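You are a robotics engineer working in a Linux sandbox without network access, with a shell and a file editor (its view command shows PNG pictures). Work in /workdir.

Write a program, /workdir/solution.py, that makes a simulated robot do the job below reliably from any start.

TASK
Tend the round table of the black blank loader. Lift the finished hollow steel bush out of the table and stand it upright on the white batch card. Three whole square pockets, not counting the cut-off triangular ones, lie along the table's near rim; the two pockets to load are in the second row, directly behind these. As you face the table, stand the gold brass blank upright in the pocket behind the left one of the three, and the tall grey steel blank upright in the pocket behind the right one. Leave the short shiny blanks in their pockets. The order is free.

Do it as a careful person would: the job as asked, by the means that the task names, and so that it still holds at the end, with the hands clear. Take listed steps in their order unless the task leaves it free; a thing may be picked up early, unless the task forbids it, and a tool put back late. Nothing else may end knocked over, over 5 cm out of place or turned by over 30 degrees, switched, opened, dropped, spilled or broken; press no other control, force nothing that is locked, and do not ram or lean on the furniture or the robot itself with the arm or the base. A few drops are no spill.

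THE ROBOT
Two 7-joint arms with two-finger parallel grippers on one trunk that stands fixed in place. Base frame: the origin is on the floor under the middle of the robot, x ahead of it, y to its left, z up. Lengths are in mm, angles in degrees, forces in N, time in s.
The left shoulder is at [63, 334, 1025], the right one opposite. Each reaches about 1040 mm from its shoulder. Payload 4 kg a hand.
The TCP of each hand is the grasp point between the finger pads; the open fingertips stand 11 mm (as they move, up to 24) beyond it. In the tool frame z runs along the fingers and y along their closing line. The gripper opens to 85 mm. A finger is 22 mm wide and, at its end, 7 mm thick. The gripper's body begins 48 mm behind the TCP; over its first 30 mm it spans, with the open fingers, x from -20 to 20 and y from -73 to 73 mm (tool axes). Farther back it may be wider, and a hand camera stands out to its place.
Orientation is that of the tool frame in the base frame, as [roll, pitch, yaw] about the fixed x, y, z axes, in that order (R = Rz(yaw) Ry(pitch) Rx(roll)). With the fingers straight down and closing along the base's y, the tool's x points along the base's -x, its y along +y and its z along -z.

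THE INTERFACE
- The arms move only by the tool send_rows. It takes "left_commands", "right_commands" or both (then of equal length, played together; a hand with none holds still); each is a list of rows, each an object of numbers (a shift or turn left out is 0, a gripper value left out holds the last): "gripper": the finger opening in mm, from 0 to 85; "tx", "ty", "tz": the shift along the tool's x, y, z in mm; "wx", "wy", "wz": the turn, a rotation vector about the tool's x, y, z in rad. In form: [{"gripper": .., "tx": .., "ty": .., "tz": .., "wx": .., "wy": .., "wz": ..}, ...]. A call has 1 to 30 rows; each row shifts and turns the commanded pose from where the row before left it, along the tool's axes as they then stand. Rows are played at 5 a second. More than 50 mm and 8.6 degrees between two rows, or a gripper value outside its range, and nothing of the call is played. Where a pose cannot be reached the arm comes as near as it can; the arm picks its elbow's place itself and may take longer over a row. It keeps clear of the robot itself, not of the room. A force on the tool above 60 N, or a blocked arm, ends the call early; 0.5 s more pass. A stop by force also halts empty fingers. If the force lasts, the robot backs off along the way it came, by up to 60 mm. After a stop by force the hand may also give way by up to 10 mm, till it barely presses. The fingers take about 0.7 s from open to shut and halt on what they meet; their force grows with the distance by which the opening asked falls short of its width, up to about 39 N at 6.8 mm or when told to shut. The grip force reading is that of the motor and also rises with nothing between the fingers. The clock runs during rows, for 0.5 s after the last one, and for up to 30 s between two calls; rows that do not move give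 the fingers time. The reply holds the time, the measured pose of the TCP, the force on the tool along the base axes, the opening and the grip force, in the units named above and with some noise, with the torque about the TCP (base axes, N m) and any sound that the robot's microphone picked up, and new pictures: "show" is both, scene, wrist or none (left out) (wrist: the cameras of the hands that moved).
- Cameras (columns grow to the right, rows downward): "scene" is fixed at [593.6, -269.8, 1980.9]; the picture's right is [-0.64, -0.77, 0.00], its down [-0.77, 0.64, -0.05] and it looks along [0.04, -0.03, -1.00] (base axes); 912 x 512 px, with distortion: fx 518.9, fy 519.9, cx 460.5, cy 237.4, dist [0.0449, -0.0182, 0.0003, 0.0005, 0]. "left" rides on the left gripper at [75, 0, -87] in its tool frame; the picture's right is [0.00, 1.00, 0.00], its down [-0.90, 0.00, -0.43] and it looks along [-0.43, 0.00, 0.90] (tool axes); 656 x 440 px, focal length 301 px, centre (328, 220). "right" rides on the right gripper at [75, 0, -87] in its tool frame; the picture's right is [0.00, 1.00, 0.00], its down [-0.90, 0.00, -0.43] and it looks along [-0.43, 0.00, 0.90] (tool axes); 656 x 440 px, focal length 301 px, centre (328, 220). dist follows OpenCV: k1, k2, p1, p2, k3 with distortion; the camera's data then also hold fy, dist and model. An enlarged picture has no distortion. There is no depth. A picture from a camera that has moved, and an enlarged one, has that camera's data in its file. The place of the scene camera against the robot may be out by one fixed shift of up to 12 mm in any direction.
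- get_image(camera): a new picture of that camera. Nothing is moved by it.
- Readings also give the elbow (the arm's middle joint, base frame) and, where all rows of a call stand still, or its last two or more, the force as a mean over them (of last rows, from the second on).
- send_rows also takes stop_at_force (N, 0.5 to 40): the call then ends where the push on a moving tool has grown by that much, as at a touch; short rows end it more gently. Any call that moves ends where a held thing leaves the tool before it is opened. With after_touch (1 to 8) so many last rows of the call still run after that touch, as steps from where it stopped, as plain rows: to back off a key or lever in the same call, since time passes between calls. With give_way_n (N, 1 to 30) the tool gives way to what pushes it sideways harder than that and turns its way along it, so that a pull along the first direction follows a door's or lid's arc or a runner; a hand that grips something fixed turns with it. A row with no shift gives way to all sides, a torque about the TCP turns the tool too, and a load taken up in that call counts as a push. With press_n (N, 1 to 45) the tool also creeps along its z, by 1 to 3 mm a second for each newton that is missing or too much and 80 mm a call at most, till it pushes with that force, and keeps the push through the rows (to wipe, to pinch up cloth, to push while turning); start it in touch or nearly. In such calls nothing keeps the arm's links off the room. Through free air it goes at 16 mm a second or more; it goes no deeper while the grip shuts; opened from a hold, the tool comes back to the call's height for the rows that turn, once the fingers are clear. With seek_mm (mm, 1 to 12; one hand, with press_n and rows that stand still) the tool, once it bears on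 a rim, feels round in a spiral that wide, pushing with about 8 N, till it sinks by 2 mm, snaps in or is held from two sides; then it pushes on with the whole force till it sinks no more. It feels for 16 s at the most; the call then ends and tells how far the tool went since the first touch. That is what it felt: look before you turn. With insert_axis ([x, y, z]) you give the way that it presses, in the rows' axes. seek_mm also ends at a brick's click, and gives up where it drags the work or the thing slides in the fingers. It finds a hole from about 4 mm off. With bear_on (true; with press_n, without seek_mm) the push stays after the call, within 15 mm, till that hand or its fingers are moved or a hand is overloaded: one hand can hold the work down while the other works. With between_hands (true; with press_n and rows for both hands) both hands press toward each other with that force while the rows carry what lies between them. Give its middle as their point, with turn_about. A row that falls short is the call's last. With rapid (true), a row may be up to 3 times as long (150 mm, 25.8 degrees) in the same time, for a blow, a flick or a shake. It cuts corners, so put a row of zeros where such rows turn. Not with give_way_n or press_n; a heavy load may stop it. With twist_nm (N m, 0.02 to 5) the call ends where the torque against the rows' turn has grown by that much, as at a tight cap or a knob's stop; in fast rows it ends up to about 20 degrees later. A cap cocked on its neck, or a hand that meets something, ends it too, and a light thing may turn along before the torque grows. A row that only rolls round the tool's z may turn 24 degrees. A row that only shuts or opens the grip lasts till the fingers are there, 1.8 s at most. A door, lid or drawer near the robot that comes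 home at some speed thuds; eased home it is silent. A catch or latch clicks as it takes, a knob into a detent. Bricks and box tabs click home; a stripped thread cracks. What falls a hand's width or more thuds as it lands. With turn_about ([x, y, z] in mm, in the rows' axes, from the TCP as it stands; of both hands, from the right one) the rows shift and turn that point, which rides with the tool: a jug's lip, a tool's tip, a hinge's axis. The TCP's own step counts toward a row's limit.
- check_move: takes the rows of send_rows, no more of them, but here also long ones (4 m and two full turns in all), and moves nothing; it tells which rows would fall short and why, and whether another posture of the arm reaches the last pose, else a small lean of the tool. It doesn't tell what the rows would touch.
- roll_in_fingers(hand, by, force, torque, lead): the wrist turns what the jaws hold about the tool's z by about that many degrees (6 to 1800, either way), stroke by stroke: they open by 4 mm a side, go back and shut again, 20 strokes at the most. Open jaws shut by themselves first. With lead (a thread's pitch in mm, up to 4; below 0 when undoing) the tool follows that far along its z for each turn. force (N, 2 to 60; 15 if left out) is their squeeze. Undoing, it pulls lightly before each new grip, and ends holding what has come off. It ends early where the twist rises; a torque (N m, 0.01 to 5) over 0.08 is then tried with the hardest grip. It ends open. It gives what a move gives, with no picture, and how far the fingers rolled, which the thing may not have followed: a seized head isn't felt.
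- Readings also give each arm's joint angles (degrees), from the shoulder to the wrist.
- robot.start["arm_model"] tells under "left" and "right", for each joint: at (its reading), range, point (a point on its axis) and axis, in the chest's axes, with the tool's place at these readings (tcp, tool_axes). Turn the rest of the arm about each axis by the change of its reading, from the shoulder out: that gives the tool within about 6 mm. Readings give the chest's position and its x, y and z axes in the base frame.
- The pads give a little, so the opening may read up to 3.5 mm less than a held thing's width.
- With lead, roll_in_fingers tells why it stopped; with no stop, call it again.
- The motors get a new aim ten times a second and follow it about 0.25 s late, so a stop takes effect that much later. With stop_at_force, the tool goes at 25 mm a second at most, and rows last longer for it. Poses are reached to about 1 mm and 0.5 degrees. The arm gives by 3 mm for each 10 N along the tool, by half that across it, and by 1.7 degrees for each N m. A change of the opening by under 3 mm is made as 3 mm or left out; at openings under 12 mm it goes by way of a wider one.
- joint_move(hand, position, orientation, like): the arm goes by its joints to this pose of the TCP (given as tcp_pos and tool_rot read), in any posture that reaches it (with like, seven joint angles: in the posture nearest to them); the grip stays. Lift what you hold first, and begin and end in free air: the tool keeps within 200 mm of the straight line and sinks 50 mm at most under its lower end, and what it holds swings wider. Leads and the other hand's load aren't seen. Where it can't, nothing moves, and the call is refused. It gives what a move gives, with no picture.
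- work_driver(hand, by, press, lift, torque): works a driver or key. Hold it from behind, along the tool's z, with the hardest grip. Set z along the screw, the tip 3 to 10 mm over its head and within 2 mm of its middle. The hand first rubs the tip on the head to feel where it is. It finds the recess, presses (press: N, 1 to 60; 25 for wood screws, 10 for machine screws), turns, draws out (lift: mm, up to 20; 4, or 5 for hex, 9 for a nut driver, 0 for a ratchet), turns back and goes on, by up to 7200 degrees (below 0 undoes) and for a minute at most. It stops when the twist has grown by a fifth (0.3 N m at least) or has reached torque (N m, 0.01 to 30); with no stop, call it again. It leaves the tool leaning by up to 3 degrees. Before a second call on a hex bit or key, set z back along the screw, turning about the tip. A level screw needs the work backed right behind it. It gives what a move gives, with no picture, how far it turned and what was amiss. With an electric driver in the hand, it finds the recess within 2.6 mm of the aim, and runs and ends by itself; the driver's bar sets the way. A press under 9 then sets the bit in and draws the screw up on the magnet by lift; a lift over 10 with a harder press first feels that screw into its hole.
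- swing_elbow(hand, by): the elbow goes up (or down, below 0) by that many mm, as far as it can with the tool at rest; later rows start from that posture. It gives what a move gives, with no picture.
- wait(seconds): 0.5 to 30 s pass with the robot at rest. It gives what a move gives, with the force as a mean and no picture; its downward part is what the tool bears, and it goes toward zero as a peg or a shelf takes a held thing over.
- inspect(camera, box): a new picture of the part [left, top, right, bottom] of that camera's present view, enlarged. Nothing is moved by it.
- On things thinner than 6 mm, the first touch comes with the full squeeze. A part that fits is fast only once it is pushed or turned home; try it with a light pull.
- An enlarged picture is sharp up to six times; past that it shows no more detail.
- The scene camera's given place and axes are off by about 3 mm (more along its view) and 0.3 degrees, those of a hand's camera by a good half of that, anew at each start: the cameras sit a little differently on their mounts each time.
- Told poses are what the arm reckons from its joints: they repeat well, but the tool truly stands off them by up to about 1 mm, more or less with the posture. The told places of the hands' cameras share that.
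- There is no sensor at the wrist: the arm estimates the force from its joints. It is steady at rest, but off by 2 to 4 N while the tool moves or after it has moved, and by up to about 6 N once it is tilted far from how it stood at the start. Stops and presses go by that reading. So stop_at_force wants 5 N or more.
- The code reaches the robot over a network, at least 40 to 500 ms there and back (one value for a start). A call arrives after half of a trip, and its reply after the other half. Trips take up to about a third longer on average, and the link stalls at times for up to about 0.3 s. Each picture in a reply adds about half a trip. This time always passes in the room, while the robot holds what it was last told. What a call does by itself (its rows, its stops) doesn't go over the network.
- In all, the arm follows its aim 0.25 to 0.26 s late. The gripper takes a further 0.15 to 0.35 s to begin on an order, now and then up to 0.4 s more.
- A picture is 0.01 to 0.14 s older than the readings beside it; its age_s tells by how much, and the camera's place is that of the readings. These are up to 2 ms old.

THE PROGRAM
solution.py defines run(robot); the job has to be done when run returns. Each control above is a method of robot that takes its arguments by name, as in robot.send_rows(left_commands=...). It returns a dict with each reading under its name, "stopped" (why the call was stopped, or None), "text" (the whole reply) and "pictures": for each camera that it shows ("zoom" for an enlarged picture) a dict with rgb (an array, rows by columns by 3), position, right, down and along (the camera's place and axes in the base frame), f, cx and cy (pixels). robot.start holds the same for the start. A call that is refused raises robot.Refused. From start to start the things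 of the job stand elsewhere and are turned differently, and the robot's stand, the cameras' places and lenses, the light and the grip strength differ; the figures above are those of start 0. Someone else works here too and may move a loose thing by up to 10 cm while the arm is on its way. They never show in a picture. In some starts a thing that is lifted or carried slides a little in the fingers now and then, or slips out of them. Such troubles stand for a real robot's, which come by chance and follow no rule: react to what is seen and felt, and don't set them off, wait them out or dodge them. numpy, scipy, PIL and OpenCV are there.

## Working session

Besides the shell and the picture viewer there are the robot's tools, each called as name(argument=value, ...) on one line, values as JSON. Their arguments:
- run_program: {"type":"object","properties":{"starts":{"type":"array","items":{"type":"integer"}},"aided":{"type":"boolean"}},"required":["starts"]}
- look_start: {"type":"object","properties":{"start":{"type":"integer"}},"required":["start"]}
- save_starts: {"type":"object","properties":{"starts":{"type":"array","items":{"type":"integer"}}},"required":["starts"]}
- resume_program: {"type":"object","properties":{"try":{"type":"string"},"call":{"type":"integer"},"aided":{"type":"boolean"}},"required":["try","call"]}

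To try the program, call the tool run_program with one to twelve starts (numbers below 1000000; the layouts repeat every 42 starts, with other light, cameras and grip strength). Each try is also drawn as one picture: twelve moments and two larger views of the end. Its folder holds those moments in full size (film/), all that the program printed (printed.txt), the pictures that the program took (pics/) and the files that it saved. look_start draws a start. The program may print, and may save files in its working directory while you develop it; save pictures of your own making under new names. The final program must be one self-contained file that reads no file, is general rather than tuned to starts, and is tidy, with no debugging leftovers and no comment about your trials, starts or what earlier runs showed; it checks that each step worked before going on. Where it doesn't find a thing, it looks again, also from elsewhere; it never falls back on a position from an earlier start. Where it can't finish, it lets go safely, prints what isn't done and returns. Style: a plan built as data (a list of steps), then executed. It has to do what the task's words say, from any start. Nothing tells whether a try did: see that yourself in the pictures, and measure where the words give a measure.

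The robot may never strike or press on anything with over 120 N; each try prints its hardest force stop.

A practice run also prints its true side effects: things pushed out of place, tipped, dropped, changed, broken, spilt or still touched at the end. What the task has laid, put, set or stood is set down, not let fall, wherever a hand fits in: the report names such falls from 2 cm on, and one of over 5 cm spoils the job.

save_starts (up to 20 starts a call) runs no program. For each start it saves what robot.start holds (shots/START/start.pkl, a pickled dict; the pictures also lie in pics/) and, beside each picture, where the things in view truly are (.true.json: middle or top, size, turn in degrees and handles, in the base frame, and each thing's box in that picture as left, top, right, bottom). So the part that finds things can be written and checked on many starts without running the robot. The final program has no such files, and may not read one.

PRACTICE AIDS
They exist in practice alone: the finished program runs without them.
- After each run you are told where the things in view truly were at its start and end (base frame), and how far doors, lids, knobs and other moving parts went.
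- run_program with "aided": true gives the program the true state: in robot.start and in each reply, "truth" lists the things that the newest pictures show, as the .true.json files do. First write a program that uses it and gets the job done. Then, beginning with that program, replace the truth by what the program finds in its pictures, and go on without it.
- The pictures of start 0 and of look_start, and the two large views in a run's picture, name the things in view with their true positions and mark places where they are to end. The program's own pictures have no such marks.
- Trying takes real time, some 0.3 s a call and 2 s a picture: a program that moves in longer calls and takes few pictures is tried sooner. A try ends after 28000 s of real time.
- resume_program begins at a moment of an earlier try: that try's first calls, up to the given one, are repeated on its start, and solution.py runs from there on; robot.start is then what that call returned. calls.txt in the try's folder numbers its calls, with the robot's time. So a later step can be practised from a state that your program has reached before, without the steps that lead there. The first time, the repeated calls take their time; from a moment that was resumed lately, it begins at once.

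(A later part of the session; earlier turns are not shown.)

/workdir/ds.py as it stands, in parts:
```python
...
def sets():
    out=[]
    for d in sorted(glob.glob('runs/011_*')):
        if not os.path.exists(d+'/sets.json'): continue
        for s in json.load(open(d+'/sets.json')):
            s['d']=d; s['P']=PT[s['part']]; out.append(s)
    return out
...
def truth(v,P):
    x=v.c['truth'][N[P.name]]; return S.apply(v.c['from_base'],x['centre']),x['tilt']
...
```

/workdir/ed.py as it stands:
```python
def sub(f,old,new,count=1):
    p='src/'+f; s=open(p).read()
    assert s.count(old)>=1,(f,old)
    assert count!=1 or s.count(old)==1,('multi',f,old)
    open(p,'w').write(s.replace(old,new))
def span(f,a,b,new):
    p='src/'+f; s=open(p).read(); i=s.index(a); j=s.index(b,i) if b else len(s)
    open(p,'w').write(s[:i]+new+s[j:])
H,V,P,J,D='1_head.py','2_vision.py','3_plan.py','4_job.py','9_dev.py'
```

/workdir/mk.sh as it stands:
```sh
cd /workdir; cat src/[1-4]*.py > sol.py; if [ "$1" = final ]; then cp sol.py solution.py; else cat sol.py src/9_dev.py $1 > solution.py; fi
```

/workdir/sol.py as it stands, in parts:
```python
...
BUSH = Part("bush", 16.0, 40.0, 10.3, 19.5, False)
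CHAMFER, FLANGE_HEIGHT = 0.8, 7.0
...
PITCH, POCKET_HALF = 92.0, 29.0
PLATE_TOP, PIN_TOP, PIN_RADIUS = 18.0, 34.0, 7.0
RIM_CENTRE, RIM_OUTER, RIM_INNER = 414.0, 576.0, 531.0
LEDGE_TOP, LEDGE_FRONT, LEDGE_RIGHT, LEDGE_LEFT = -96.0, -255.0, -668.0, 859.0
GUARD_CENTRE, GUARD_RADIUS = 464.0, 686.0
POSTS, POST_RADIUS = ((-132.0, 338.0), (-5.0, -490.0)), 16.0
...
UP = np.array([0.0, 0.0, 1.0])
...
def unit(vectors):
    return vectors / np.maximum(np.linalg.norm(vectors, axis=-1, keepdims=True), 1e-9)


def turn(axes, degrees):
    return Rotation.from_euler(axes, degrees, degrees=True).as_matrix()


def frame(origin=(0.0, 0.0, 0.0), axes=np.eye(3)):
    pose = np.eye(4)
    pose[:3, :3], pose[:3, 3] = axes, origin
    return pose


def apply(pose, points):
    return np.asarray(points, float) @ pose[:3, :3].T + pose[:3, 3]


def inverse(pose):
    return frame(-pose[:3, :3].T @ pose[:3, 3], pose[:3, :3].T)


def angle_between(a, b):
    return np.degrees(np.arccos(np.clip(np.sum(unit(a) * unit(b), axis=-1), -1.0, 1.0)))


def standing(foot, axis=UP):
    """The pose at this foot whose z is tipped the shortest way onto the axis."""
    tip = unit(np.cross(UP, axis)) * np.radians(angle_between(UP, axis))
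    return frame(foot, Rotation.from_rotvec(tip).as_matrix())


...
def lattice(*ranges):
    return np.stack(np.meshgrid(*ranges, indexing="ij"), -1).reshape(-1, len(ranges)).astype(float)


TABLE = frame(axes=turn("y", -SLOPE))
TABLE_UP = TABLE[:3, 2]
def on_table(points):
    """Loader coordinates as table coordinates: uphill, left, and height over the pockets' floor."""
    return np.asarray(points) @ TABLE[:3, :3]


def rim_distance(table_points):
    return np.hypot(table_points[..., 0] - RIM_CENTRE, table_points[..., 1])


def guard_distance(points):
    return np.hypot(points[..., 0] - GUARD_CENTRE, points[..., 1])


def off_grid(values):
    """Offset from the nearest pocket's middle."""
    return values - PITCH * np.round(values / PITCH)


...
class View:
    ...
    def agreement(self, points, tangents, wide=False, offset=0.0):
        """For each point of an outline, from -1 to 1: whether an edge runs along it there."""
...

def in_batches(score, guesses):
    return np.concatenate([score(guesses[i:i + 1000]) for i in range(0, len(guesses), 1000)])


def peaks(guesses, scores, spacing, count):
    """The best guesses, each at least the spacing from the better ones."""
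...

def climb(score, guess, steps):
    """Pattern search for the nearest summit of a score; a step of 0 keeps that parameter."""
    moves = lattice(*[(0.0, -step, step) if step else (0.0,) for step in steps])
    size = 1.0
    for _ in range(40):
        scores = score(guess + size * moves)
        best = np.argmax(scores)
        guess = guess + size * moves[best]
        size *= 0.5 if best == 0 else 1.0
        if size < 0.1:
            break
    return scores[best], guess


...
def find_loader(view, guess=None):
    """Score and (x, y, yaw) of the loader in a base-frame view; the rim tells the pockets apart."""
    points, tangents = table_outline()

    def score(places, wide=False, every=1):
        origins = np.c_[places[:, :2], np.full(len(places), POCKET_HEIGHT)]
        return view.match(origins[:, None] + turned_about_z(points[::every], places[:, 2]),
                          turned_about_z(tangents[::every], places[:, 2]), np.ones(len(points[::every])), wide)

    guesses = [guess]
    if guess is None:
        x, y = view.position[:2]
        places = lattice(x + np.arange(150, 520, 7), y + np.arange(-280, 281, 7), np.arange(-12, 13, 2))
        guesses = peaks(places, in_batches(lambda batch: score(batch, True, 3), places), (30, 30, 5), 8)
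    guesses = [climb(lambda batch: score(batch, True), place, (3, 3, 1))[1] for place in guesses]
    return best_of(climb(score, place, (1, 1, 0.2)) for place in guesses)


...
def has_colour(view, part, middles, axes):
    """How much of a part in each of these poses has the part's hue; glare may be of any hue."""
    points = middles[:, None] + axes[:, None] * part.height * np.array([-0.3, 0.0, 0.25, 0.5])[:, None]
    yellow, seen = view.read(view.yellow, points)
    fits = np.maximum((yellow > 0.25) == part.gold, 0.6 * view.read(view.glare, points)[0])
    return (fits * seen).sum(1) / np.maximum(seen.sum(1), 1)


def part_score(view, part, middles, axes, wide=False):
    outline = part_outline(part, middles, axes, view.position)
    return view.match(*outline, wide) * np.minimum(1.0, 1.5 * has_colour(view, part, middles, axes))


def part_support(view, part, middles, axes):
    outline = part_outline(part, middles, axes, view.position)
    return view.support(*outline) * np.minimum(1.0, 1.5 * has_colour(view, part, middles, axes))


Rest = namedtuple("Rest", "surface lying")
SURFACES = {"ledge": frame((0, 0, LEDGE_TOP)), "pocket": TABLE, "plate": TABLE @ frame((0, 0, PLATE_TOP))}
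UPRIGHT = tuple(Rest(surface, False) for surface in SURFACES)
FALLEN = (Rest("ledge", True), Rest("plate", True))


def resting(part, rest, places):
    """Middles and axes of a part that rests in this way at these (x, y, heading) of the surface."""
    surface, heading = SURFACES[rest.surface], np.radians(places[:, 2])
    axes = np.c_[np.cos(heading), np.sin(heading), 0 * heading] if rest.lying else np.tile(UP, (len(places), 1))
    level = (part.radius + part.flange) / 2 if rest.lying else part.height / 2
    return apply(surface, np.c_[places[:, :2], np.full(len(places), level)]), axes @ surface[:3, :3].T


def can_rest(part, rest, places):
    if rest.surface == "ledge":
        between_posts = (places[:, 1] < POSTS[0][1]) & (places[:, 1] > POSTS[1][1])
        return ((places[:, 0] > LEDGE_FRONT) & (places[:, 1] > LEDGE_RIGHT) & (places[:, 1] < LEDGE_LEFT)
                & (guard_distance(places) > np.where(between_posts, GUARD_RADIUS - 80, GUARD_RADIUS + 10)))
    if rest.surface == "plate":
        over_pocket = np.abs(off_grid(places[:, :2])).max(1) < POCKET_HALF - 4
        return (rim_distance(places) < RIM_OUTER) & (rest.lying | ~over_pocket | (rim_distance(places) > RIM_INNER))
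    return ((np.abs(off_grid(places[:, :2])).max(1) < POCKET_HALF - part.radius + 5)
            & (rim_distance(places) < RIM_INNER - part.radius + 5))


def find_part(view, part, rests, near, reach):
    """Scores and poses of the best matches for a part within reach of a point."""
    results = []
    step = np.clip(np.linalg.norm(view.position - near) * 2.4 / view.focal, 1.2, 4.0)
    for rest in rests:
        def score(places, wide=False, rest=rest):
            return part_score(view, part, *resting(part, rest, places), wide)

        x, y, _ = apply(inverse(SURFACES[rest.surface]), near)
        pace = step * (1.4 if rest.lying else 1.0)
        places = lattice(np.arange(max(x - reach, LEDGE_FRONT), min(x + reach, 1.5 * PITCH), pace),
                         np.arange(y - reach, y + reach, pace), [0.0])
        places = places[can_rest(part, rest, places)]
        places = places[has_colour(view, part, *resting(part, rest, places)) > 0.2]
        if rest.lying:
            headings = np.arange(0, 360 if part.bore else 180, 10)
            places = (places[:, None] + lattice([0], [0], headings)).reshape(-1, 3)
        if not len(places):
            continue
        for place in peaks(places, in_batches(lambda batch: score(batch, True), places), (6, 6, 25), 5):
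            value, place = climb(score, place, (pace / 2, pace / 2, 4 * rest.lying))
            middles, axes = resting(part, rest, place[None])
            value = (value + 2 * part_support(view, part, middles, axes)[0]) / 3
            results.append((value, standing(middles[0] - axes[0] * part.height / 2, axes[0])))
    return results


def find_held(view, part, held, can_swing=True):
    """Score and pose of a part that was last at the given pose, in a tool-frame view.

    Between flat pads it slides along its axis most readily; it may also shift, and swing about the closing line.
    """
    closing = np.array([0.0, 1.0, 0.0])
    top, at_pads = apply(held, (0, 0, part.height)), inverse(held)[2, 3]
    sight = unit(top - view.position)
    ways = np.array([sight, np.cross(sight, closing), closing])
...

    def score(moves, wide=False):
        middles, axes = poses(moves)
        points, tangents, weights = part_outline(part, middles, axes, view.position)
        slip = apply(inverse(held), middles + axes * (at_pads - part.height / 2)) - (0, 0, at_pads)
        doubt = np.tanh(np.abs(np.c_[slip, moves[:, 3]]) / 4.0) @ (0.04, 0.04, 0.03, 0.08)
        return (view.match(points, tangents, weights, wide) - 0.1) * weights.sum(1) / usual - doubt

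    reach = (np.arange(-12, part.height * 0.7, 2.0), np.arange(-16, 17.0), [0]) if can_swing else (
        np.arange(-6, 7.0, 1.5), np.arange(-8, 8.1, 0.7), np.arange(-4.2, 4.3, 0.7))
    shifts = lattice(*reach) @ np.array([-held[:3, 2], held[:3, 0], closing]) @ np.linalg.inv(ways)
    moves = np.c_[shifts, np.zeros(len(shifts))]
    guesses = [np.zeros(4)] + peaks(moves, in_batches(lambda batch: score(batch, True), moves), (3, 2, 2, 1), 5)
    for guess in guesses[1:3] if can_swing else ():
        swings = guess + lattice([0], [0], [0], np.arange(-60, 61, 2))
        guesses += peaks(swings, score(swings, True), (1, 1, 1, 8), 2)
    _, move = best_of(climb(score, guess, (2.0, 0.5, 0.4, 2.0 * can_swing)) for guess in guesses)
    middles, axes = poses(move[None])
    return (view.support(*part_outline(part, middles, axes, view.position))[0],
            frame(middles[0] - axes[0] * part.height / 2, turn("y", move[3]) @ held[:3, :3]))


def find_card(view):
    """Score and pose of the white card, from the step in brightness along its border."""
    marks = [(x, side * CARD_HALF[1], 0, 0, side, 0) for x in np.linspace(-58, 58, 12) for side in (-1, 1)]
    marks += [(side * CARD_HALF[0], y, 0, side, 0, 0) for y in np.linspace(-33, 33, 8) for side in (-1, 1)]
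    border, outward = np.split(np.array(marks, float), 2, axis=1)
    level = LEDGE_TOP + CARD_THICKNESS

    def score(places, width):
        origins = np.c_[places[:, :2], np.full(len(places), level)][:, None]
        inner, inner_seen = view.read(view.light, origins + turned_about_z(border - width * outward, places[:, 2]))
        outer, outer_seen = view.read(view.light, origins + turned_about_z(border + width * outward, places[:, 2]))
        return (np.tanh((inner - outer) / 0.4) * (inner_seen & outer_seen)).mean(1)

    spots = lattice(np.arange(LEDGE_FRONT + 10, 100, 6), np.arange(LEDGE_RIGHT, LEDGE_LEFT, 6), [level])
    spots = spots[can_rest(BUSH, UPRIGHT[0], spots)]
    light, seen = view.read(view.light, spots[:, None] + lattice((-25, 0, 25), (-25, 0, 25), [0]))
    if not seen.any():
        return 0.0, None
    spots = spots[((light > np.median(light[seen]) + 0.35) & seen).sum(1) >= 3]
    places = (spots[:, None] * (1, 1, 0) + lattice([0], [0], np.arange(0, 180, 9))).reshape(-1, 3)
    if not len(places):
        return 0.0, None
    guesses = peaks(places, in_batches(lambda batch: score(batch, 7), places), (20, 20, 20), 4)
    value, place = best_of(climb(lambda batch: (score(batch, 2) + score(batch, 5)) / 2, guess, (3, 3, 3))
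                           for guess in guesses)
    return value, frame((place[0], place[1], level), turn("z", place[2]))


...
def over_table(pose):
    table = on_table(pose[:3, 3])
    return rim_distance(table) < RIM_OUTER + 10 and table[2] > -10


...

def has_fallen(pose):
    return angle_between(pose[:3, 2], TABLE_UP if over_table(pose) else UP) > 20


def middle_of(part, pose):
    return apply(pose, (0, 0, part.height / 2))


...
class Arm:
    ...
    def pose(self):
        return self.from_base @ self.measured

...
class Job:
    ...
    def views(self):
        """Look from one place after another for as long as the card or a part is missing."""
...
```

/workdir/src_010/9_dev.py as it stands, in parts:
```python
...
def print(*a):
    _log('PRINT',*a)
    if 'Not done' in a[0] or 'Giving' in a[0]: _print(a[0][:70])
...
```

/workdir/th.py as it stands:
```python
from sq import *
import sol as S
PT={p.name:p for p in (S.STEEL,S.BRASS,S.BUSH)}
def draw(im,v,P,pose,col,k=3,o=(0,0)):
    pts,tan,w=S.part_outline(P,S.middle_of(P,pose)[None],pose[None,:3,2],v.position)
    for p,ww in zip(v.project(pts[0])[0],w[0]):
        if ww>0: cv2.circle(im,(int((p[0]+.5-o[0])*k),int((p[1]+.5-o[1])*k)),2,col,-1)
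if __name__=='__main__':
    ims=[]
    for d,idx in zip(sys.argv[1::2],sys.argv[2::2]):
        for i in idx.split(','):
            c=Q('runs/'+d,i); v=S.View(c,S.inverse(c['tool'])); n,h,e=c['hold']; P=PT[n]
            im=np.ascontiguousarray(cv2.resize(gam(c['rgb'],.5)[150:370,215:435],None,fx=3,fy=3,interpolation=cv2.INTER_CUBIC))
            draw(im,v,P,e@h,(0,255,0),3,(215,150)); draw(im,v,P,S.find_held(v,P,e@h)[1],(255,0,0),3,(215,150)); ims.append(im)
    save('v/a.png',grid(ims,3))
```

```bash
cd /workdir && grep -c "fell short" runs/010_*/log.txt | tr '\n' ' '; echo; grep -B6 -A5 "fell short" runs/010_start7/log.txt | cut -c1-215 | sed 's/el \[[^]]*\]//' | head -44; echo; grep -B3 -A1 "fell short" runs/010_start17/log.txt | grep -v find_ | cut -c1-215 | sed 's/el \[[^]]*\]//' | head -24
```

```text
runs/010_start0/log.txt:0 runs/010_start11/log.txt:0 runs/010_start12/log.txt:0 runs/010_start13/log.txt:0 runs/010_start17/log.txt:6 runs/010_start2/log.txt:6 runs/010_start24/log.txt:2 runs/010_start28/log.txt:2 runs/010_start5/log.txt:0 runs/010_start7/log.txt:4 runs/010_start8/log.txt:2 runs/010_start9/log.txt:0 
 191.9     find_held pic 50 0.94 d [ 0.6  0.2 -0.1] ang 0.5 (0.5s)
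 194.3 #124 l send 6 [-208.2   52.7  -56.3] az -45 ln 63 g 31.2 F [-1.8 -2.  -2.8] q [ 52  57  -7  88 -25 -31  22]  HELDERR [-1.8 -0.3 -0. ] tilt 0/0  
 194.3     find_held pic 51 0.92 d [ 0.5  0.6 -0.1] ang 0.2 (0.4s)
 196.6 #126 l send 5 [-207.4  -20.1  -54.4] az -45 ln 63 g 31.6 F [-0.3 -0.6  1. ] q [ 61  62   2  73 -38 -21  28]  HELDERR [ -3.7  -1.1 -12.9] tilt 0/0  
 196.6     find_held pic 52 0.95 d [ -1.3   0.  -13.4] ang 0.2 (0.5s)
 198.3 #128 l send 2 [-207.6  -20.   -54.4] az -45 ln 63 g 31.6 F [-2.1  1.6  7. ] q [ 61  62   2  73 -38 -21  28]  HELDERR [-2.2 -1.   0.5] tilt 0/0  
 198.3 FORCED fell short
 198.3     find_held pic 53 0.95 d [0.1 0.1 0. ] ang 0.0 (0.4s)
 201.2 #130 l send 1 [-207.7  -19.9  -54.5] az -45 ln 63 g 51.5 F [-0.2  0.2 -0.4] q [ 61  62   2  73 -38 -21  28]  HELDERR [-2.  -1.   0.6] tilt 0/0  
 203.6 #131 l send 9 [-254.7   27.6    8.1] az -45 ln 63 g 51.5 F [ 1.  -1.5 -0.7] q [ 63  49   1  89 -39 -24  27]    
 203.6 FORCED fell short
 203.6     find_card pic 54 0.31 [ -32.4 -551. ] err [  153.8 -1009.5     1. ] (0.1s)
 203.6     find_part pic 54 brass blank r115 0.00  (0.0s)
 203.6     find_part pic 54 bush r15 0.83 [-204.3  -24.1  -76. ] ax [0. 0. 1.] err [ 1.4 -0.7  0. ] (0.1s)
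 203.6     plan_transfer pic 54 right [-157.5  721.1  -96. ]->[ 0. 92.  0.] cost 11.2 lean 63 tcp [-6.   0.  41.7] (0.6s)
 203.6     plan_transfer pic 54 left [-157.5  721.1  -96. ]->[ 0. 92.  0.] cost 11.0 lean 63 tcp [-6.   0.  41.7] (0.5s)
--
 296.8     find_held pic 90 0.95 d [ 0.1 -0.   0.1] ang 0.0 (0.4s)
 299.3 #210 l send 6 [-207.8   70.   -53.3] az -45 ln 63 g 31.6 F [-0.6 -1.5  0.9] q [ 54  55  -2  92 -18 -32  12]  HELDERR [  7.7  -0.1 -14.1] tilt 0/0  
 299.3     find_held pic 91 0.94 d [ 11.3   0.1 -15.2] ang 0.7 (0.5s)
 301.0 #212 l send 2 [-206.5   68.9  -53.3] az -45 ln 63 g 31.6 F [-1.9 -0.1  4.3] q [ 54  55  -1  91 -19 -31  13]  HELDERR [-2.3 -0.4  1.2] tilt 0/1  
 301.0     find_held pic 92 0.94 d [ 0.  -0.1  0. ] ang 0.2 (0.4s)
 302.7 #214 l send 2 [-206.3   69.   -53.2] az -45 ln 63 g 31.6 F [-2.3  0.7  8.5] q [ 54  55  -2  91 -19 -30  13]  HELDERR [-2.4 -0.5  1.1] tilt 0/1  
 302.7 FORCED fell short
 302.7     find_held pic 93 0.93 d [ 0.  -0.2  0. ] ang 0.2 (0.5s)
 306.2 #216 l send 1 [-207.2   68.8  -53.8] az -45 ln 62 g 51.9 F [-1.9 -0.6 -2.7] q [ 55  55  -1  91 -20 -29  13]  HELDERR [-2.3  0.9  2. ] tilt 0/0  
 308.6 #217 l send 9 [-254.1  116.1    4.7] az -45 ln 61 g 51.9 F [-1.   0.6 -1.2] q [ 56  43  -1 104 -21 -29  14]    
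 308.6 FORCED fell short
 308.6     find_card pic 94 0.33 [   3.6 -387.9] err [ 189.6 -846.3    1. ] (0.1s)
 308.6     find_part pic 94 bush r15 0.82 [-194.9   56.7  -76. ] ax [0. 0. 1.] err [-0.3 -0.9  0. ] (0.1s)
 308.6     plan_transfer pic 94 right [-194.9   56.7  -96. ]->[-186.5  454.8  -94. ] cost 10.5 lean 56 tcp [-6.   0.  30.5] (0.3s)
 308.6     plan_transfer pic 94 left [-194.9   56.7  -96. ]->[-186.5  454.8  -94. ] cost 6.9 lean 63 tcp [-6.   0.  28.7] (0.3s)
 308.6 CHOSE bush left up [-194.9   56.7  -96. ] [-186.5  454.8  -94. ] 6.9

  76.6 #31 r send 1 [-102.5  639.3  -53.9] az 50 ln 63 g 39.6 F [-0.8 -3.4  1.5] q [ 36  70 -20  57 -18  -8  38]    
  77.8 #33 r send 1 [-104.1  638.8  -53.5] az 50 ln 62 g 39.6 F [ 0.3 -2.8 -4.6] q [ 36  69 -19  57 -19  -7  38]  HELDERR [-0.6  0.4 -0.7] tilt 1/1  
  77.8 FORCED fell short
  79.3 #35 r send 1 [-105.4  637.   -53.5] az 50 ln 62 g 39.6 F [ 0.9 -2.7 -4.5] q [ 36  69 -20  57 -19  -7  38]  HELDERR [-0.6 -0.  -0.7] tilt 1/1  
  79.3 FORCED fell short
  81.3 #37 r send 1 [-106.4  635.8  -52.7] az 50 ln 63 g 39.6 F [ 0.6 -2.1  0.8] q [ 36  69 -20  58 -18  -8  37]  HELDERR [-0.5  0.1 -0.6] tilt 1/0 STOP  the arm was blocked; the commanded pose 
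  83.0 #39 r send 1 [-107.7  635.   -51.6] az 50 ln 63 g 39.6 F [-0.7 -2.9 -5.2] q [ 35  69 -20  59 -18  -8  37]  HELDERR [-1.1  0.5 -0.7] tilt 0/0  
  83.0 FORCED fell short
  84.6 #41 r send 1 [-109.7  633.8  -53.2] az 50 ln 62 g 39.6 F [-0.5 -2.9 -4.8] q [ 36  68 -20  59 -18  -8  37]  HELDERR [-0.2 -0.1 -0. ] tilt 1/1  
  84.6 FORCED fell short
  86.3 #43 r send 1 [-110.6  632.2  -50.9] az 50 ln 62 g 39.6 F [-1.1 -3.1 -3.8] q [ 35  68 -20  60 -18  -9  37]  HELDERR [ 0.2  0.4 -0.3] tilt 1/1  
  86.3 FORCED fell short
  87.9 #45 r send 1 [-111.9  632.   -46.7] az 50 ln 63 g 39.6 F [-1.5 -1.5 -3.8] q [ 35  68 -21  60 -17  -9  37]  HELDERR [-1.   0.4 -0.6] tilt 0/0  
  89.5 #47 r send 2 [-127.1  612.7  -18.1] az 50 ln 65 g 39.6 F [-2.7 -3.  -1.7] q [ 32  63 -24  69 -15 -15  37]  HELDERR [-0.3 -0.1 -0.4] tilt 2/2  
  89.5 FORCED fell short
```

```bash
cd /workdir && cat > /tmp/e.py <<'EOF'
import sys; sys.path.insert(0,'/workdir')
from ed import *
span(V,'Rest = namedtuple','def find_held','''SURFACES = {"ledge": frame((0, 0, LEDGE_TOP)), "pocket": TABLE, "plate": TABLE @ frame((0, 0, PLATE_TOP))}


def on_ledge(spots):
    between_posts = (spots[:, 1] < POSTS[0][1]) & (spots[:, 1] > POSTS[1][1])
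    return ((spots[:, 0] > LEDGE_FRONT) & (spots[:, 1] > LEDGE_RIGHT) & (spots[:, 1] < LEDGE_LEFT)
            & (guard_distance(spots) > np.where(between_posts, GUARD_RADIUS - 90, GUARD_RADIUS + 10)))


def has_footing(part, surface, spots):
    if surface == "ledge":
        return on_ledge(spots)
    from_middle = np.abs(off_grid(spots[:, :2])).max(1)
    if surface == "plate":
        return (rim_distance(spots) < RIM_OUTER) & ((from_middle > POCKET_HALF - 4) | (rim_distance(spots) > RIM_INNER))
    return (from_middle < POCKET_HALF - part.radius + 5) & (rim_distance(spots) < RIM_INNER - part.radius + 5)


def spots_round(near, reach, step, surface, heights):
    """A lattice round a point, in a surface's own coordinates."""
    x, y, _ = apply(inverse(SURFACES[surface]), near)
    return lattice(np.arange(max(x - reach, LEDGE_FRONT), min(x + reach, 1.5 * PITCH), step),
                   np.arange(y - reach, y + reach, step), heights)


def pose_about(part, middle, axis):
    return standing(middle - axis * part.height / 2, axis)


def find_upright(view, part, near, reach, surfaces=tuple(SURFACES)):
    """Scores and poses of the best matches for a part that stands within reach of a point."""
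    results = []
    step = np.clip(np.linalg.norm(view.position - near) * 2.4 / view.focal, 1.2, 4.0)
    for surface in surfaces:
        def poses(spots, ground=SURFACES[surface]):
            return apply(ground, spots), np.tile(ground[:3, 2], (len(spots), 1))

        def score(spots, wide=False, poses=poses):
            return part_score(view, part, *poses(spots), wide)

        spots = spots_round(near, reach, step, surface, [part.height / 2])
        spots = spots[has_footing(part, surface, spots)]
        spots = spots[has_colour(view, part, *poses(spots)) > 0.2]
        for spot in peaks(spots, lambda batch: score(batch, True), 6, 5):
            value, spot = climb(score, spot, (step / 2, step / 2, 0))
            middles, axes = poses(spot[None])
            value = (value + 2 * part_support(view, part, middles, axes)[0]) / 3
            results.append((value, pose_about(part, middles[0], axes[0])))
    return results


def shading_score(view, part, middles, axes):
    """Whether streaks run along the side of a part in each of these poses, and end with it."""
    across = np.cross(axes, unit(view.position - middles))
    half = part.height / 2
    inside = lattice((-0.8, -0.3, 0.3, 0.8), np.linspace(4 - half, half - 4, 5))
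    aside, level = np.r_[inside, lattice((-1.25, 1.25), np.linspace(10 - half, half - 4, 4)),
                         lattice((-0.6, 0, 0.6), (-half - 5, half + 5))].T[..., None]
    bulge = np.sqrt(np.maximum(1 - aside ** 2, 0))
    outward = aside * unit(across)[:, None] + bulge * np.cross(unit(across), axes)[:, None]
    streaks = view.agreement(middles[:, None] + level * axes[:, None] + part.radius * outward, axes[:, None], True)[0]
    contrast = streaks[:, :len(inside)].mean(1) - np.maximum(streaks[:, len(inside):], 0).mean(1)
    return contrast * np.linalg.norm(across, axis=1)


def gap_to_table(part, middles, axes):
    """How far a part in each of these poses floats over the table; below 0, how far it sinks in."""
    across = unit(np.cross(axes, (0.0, 1.0, 0.01)))
    arc, level = lattice(np.radians(np.arange(0, 360, 36)), np.linspace(0, part.height, 7)).T[..., None]
    outward = np.cos(arc) * across[:, None] + np.sin(arc) * np.cross(axes, across)[:, None]
    hull = on_table(middles[:, None] + (level - part.height / 2) * axes[:, None]
                    + np.where(level < FLANGE_HEIGHT, part.flange, part.radius) * outward)
    from_wall = np.minimum(POCKET_HALF - np.abs(off_grid(hull[..., :2])).max(-1), RIM_INNER - rim_distance(hull))
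    from_plate = np.maximum.reduce([hull[..., 2] - PLATE_TOP, from_wall, rim_distance(hull) - RIM_OUTER])
    return np.minimum(from_plate, hull[..., 2]).min(1)


def tumbled_score(views, part, surface, middles, axes, wide=False):
    seen = np.mean([part_score(view, part, middles, axes, wide) + shading_score(view, part, middles, axes) / 2
                    for view in views], 0)
    return seen if surface == "ledge" else seen - np.maximum(np.abs(gap_to_table(part, middles, axes)) - 3, 0) / 50


def fit_tumbled(views, part, surface, middle, axis):
    """Score and pose of a tumbled part near a guess; its slant on the table takes more than one view."""
    level = unit(np.cross(UP, axis))
    can_slant = surface != "ledge" and len(views) > 1

    def poses(moves):
        return middle + moves[:, :3], unit(axis + moves[:, 3:] @ np.array([level, np.cross(axis, level)]))

    def score(moves, wide=False):
        return tumbled_score(views, part, surface, *poses(moves), wide)

    _, move = climb(lambda moves: score(moves, True), np.zeros(5), (2, 2, 2 * can_slant, 0.08, 0.08 * can_slant))
    near = (-3, -1.5, 0, 1.5, 3)
    moves = move + lattice(near, near, near, [0], np.linspace(-0.3, 0.3, 7) if can_slant else [0])
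    value, move = climb(score, moves[np.argmax(score(moves))], (0.7, 0.7, 0.7, 0.03, 0.03 * can_slant))
    middles, axes = poses(move[None] * (1, 1, can_slant, 1, 1))
    return value, pose_about(part, middles[0], axes[0])


def find_tumbled(views, part, near, reach, surfaces=("ledge", "pocket")):
    """Scores and poses of the best matches for a part that lies on the ledge, or is lodged anyhow on the table."""
    results = []
    for surface in surfaces:
        if surface == "ledge":
            spots = spots_round(near, reach, 4.0, surface, [(part.radius + part.flange) / 2])
            spots = spots[on_ledge(spots)]
            slants = [90 + np.degrees((part.flange - part.radius) / (part.height - FLANGE_HEIGHT))]
        else:
            spots = spots_round(near, reach, 4.5, surface, np.arange(PLATE_TOP, PLATE_TOP + part.height / 2 + 3, 6))
            spots = spots[rim_distance(spots) < RIM_OUTER]
            slants = (0.1, 18, 34, 48, 62, 76, 90)
        axes = np.array([turn("yz", (slant, heading))[:, 2] for slant in slants
                         for heading in np.arange(0, 360 if part.bore or slant < 90 else 180,
                                                  (10 if slant > 20 else 19) / np.sin(np.radians(slant)))])
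        end_on = axes[:, 2] > 0.9
        middles, axes = apply(SURFACES[surface], spots), axes @ SURFACES[surface][:3, :3].T
        middles = middles[has_colour(views[0], part, middles, 0 * middles) > 0.2]
        streaks = np.mean([view.streaks(middles[:, None], axes[None]) for view in views], 0)
        where, how = np.nonzero((streaks > 0.12) | end_on)
        guesses = peaks(np.c_[middles[where], axes[how]],
                        lambda batch: tumbled_score(views, part, surface, batch[:, :3], batch[:, 3:], True),
                        (6, 6, 8, 0.25, 0.25, 0.25), 8)
        results += [fit_tumbled(views, part, surface, guess[:3], guess[3:]) for guess in guesses]
    return results


''')
span(V,'def in_batches','def climb','''def peaks(guesses, score, spacing, count):
    """The guesses that score best, each at least the spacing from the better ones."""
    scores = np.concatenate([[]] + [score(guesses[first:first + 1000]) for first in range(0, len(guesses), 1000)])
    chosen = []
    while len(chosen) < count and len(guesses):
        chosen.append(guesses[np.argmax(scores)])
        distinct = (np.abs(guesses - chosen[-1]) > spacing).any(1)
        guesses, scores = guesses[distinct], scores[distinct]
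    return chosen


''')
sub(V,'peaks(places, in_batches(lambda batch: score(batch, True, 3), places), (30, 30, 5), 8)','peaks(places, lambda batch: score(batch, True, 3), (30, 30, 5), 8)')
sub(V,'peaks(moves, in_batches(lambda batch: score(batch, True), moves), (3, 2, 2, 1), 5)','peaks(moves, lambda batch: score(batch, True), (3, 2, 2, 1), 5)')
sub(V,'peaks(swings, score(swings, True), (1, 1, 1, 8), 2)','peaks(swings, lambda batch: score(batch, True), (1, 1, 1, 8), 2)')
sub(V,'''    if not len(places):
        return 0.0, None
    guesses = peaks(places, in_batches(lambda batch: score(batch, 7), places), (20, 20, 20), 4)''','''    if not len(places):
        return 0.0, None
    guesses = peaks(places, lambda batch: score(batch, 7), 20, 4)''')
sub(V,'spots = spots[can_rest(BUSH, UPRIGHT[0], spots)]','spots = spots[on_ledge(spots)]')
sub(V,'np.arange(-16, 17.0), [0])','np.arange(-part.height / 2, 17.0), [0])')
sub(P,'''def has_fallen(pose):
    return angle_between(pose[:3, 2], TABLE_UP if over_table(pose) else UP) > 20
''','''def slant_of(pose):
    return angle_between(pose[:3, 2], TABLE_UP if over_table(pose) else UP)


def has_fallen(pose):
    return slant_of(pose) > 20
''')
EOF
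python /tmp/e.py; sh mk.sh; cat > w4.py <<'EOF'
from ds import *
import time
from sol import *
def one(a):
    n,s=a; P=s['P']; vs=[view(s['d'],i) for i in s['near']]; c,t=truth(vs[0],P); o=f'{n} {P.name} {c} {t} '
    t0=time.time(); R=sorted(find_tumbled(vs,P,np.array(s['lead']),85),key=lambda r:-r[0]); val,pose=R[0]
    oth=[r[0] for r in R if np.linalg.norm(middle_of(P,r[1])-c)>25]
    o+=f'{time.time()-t0:.0f}s {val:.2f} err {middle_of(P,pose)-c} tilt {angle_between(pose[:3,2],UP):.0f} other {max(oth,default=0):.2f} single '+' '.join('%.2f'%fit_tumbled([v],P,'pocket' if over_table(pose) else 'ledge',middle_of(P,pose),pose[:3,2])[0] for v in vs)
    return o,(P.name,pose,vs[0].c['from_base'],vs[0].c['truth'])
if __name__=='__main__':
    from multiprocessing import Pool
    out=[]
    for r,x in Pool(2).imap(one,list(enumerate(sets()))): print(r,flush=True); out.append(x)
    pickle.dump(out,open('v/tumbled.pkl','wb'))
EOF
OMP_NUM_THREADS=1 timeout 570 python w4.py; cat f1.py
```

```text
0 steel blank [-182.9  -46.7  -76. ] 90 8s 0.85 err [-0.5  1.6  0. ] tilt 90 other 0.16 single 0.93 0.84 0.83
1 bush [-16.1  82.5  25. ] 23 18s 0.57 err [-0.4  2.1 -0.9] tilt 22 other 0.27 single 0.67 0.56 0.52
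2 steel blank [-96.6 -95.4   4. ] 73 17s 0.54 err [ 0.8 -0.1 -6.4] tilt 105 other 0.19 single 0.69 0.54 0.82
3 bush [-168.2  139.4  -78. ] 96 11s 0.67 err [-0.4 -1.1 -0.2] tilt 96 other 0.15 single 0.70 0.75 0.64
4 bush [-144.2   97.9  -78. ] 96 13s 0.21 err [ 39.9 -90.5  81.7] tilt 52 other 0.21 single 0.32 0.38 0.01
5 brass blank [-199.2  193.   -81. ] 90 1s 0.76 err [-0.1  1.2  0. ] tilt 90 other 0.00 single 0.69 0.84 0.57
6 steel blank [ -8.1 -96.1  28. ] 56 20s 0.61 err [-0.  -3.9  0.1] tilt 123 other 0.00 single 0.77 0.53 0.59
7 bush [-98.  97.   2.] 70 17s 0.50 err [-0.6 -3.7 -0.1] tilt 71 other 0.12 single 0.64 0.47 0.40
8 brass blank [-107.  100.   25.] 57 10s 0.70 err [-0.6 -4.  -0.4] tilt 124 other 0.00 single 0.77 0.67 0.75
9 steel blank [-211.1  -84.9  -76. ] 90 8s 0.88 err [0.4 1.8 0. ] tilt 90 other 0.14 single 0.92 0.88 0.92
10 bush [-104.  183.  -76.] 0 16s 0.18 err [  8.9 -85.   75.5] tilt 29 other 0.18 single 0.33 0.26 0.13
11 brass blank [-169.3  182.6  -81. ] 90 1s 0.68 err [-0.9  0.1 -0. ] tilt 90 other 0.00 single 0.62 0.82 0.76
12 brass blank [-204.7  112.2  -81. ] 90 7s 0.82 err [ 0.5 -1.  -0. ] tilt 90 other 0.06 single 0.89 0.81 0.79
13 steel blank [ -97.3 -103.8    6. ] 71 18s 0.71 err [0.4 1.3 1.7] tilt 108 other 0.12 single 0.76 0.60 0.82
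14 bush [-227.3   78.3  -78. ] 96 9s 0.58 err [ 0.1  1.  -0.2] tilt 96 other 0.10 single 0.67 0.46 0.63
15 brass blank [-196.3  -27.7  -81. ] 90 1s 0.73 err [0.6 0.9 0. ] tilt 90 other 0.00 single 0.67 0.79 0.81
16 brass blank [-215.1  222.7  -81. ] 90 1s 0.71 err [-2.9 -0.9  0. ] tilt 90 other 0.00 single 0.68 0.87 0.73
17 steel blank [ -7.9 -91.1  28. ] 56 22s 0.48 err [-1.6  6.1 -8.9] tilt 115 other 0.00 single 0.51 0.51 0.56
18 steel blank [-186.8  -99.9  -76. ] 90 7s 0.81 err [-0.9 -1.8  0. ] tilt 90 other 0.32 single 0.84 0.78 0.86
19 bush [-101.    77.7    1. ] 75 18s 0.45 err [ 0.3 -1.1  0.9] tilt 74 other 0.29 single 0.47 0.54 0.46
20 brass blank [-163.    78.3  -81. ] 90 6s 0.56 err [-1.  -0.6 -0. ] tilt 90 other 0.07 single 0.62 0.52 0.65
import sys,time,json,numpy as np
from sol import *
import u
def layout(s):
    st,t=u.start(s); O=np.array(t['first loading pocket']['top'])-[0,92,0]
    P={p:frame(np.array(t[n]['centre'])-O-[0,0,p.height/2]) for p,n in((STEEL,'steel blank'),(BRASS,'brass blank')) if n in t}
    c=t['batch card']; card=frame((*(np.array(c['centre'])-O)[:2],-94),turn('z',c['yaw']))
    return O,P,card
def best(part,start,goal,O,others,card):
    R=[plan_transfer(part,start,goal,np.array(SHOULDERS[side])-O,side,others,card) for side in('right','left')]
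    return min(filter(None,R),key=lambda r:r.cost+3*(r.reach.side=='left'),default=None)
def d(r):
    if r is None: return '   NONE          '
    z=(r.stages[0].poses[0]@inverse(r.held))[:3,2]
    return '%s%s %4.1f l%2.0f a%3.0f  '%(r.reach.side[0],r.reach.wrist[0],r.cost,angle_between(r.held[:3,2],-UP),np.degrees(np.arctan2(z[1],z[0])))
if __name__=='__main__':
  for s in range(30):
    try: O,P,card=layout(s)
    except Exception as e: print(s,'x',e); continue
    if len(P)<2: print(s,'hidden'); continue
    b=table_pose(-13,93,0); sg=table_pose(0,-92,0); bg=table_pose(0,92,0); pk=frame((LANE,-25,-96))
    print(s,O[:2],int(P[STEEL][1,3]),int(P[BRASS][1,3]),d(best(STEEL,P[STEEL],sg,O,{BRASS:P[BRASS],BUSH:b},card)),d(best(BUSH,b,pk,O,{BRASS:P[BRASS],STEEL:sg},card)),
      d(best(BRASS,P[BRASS],bg,O,{BUSH:pk,STEEL:sg},card)),d(best(BUSH,pk,frame(card[:3,3]),O,{BRASS:bg,STEEL:sg},card)))
```

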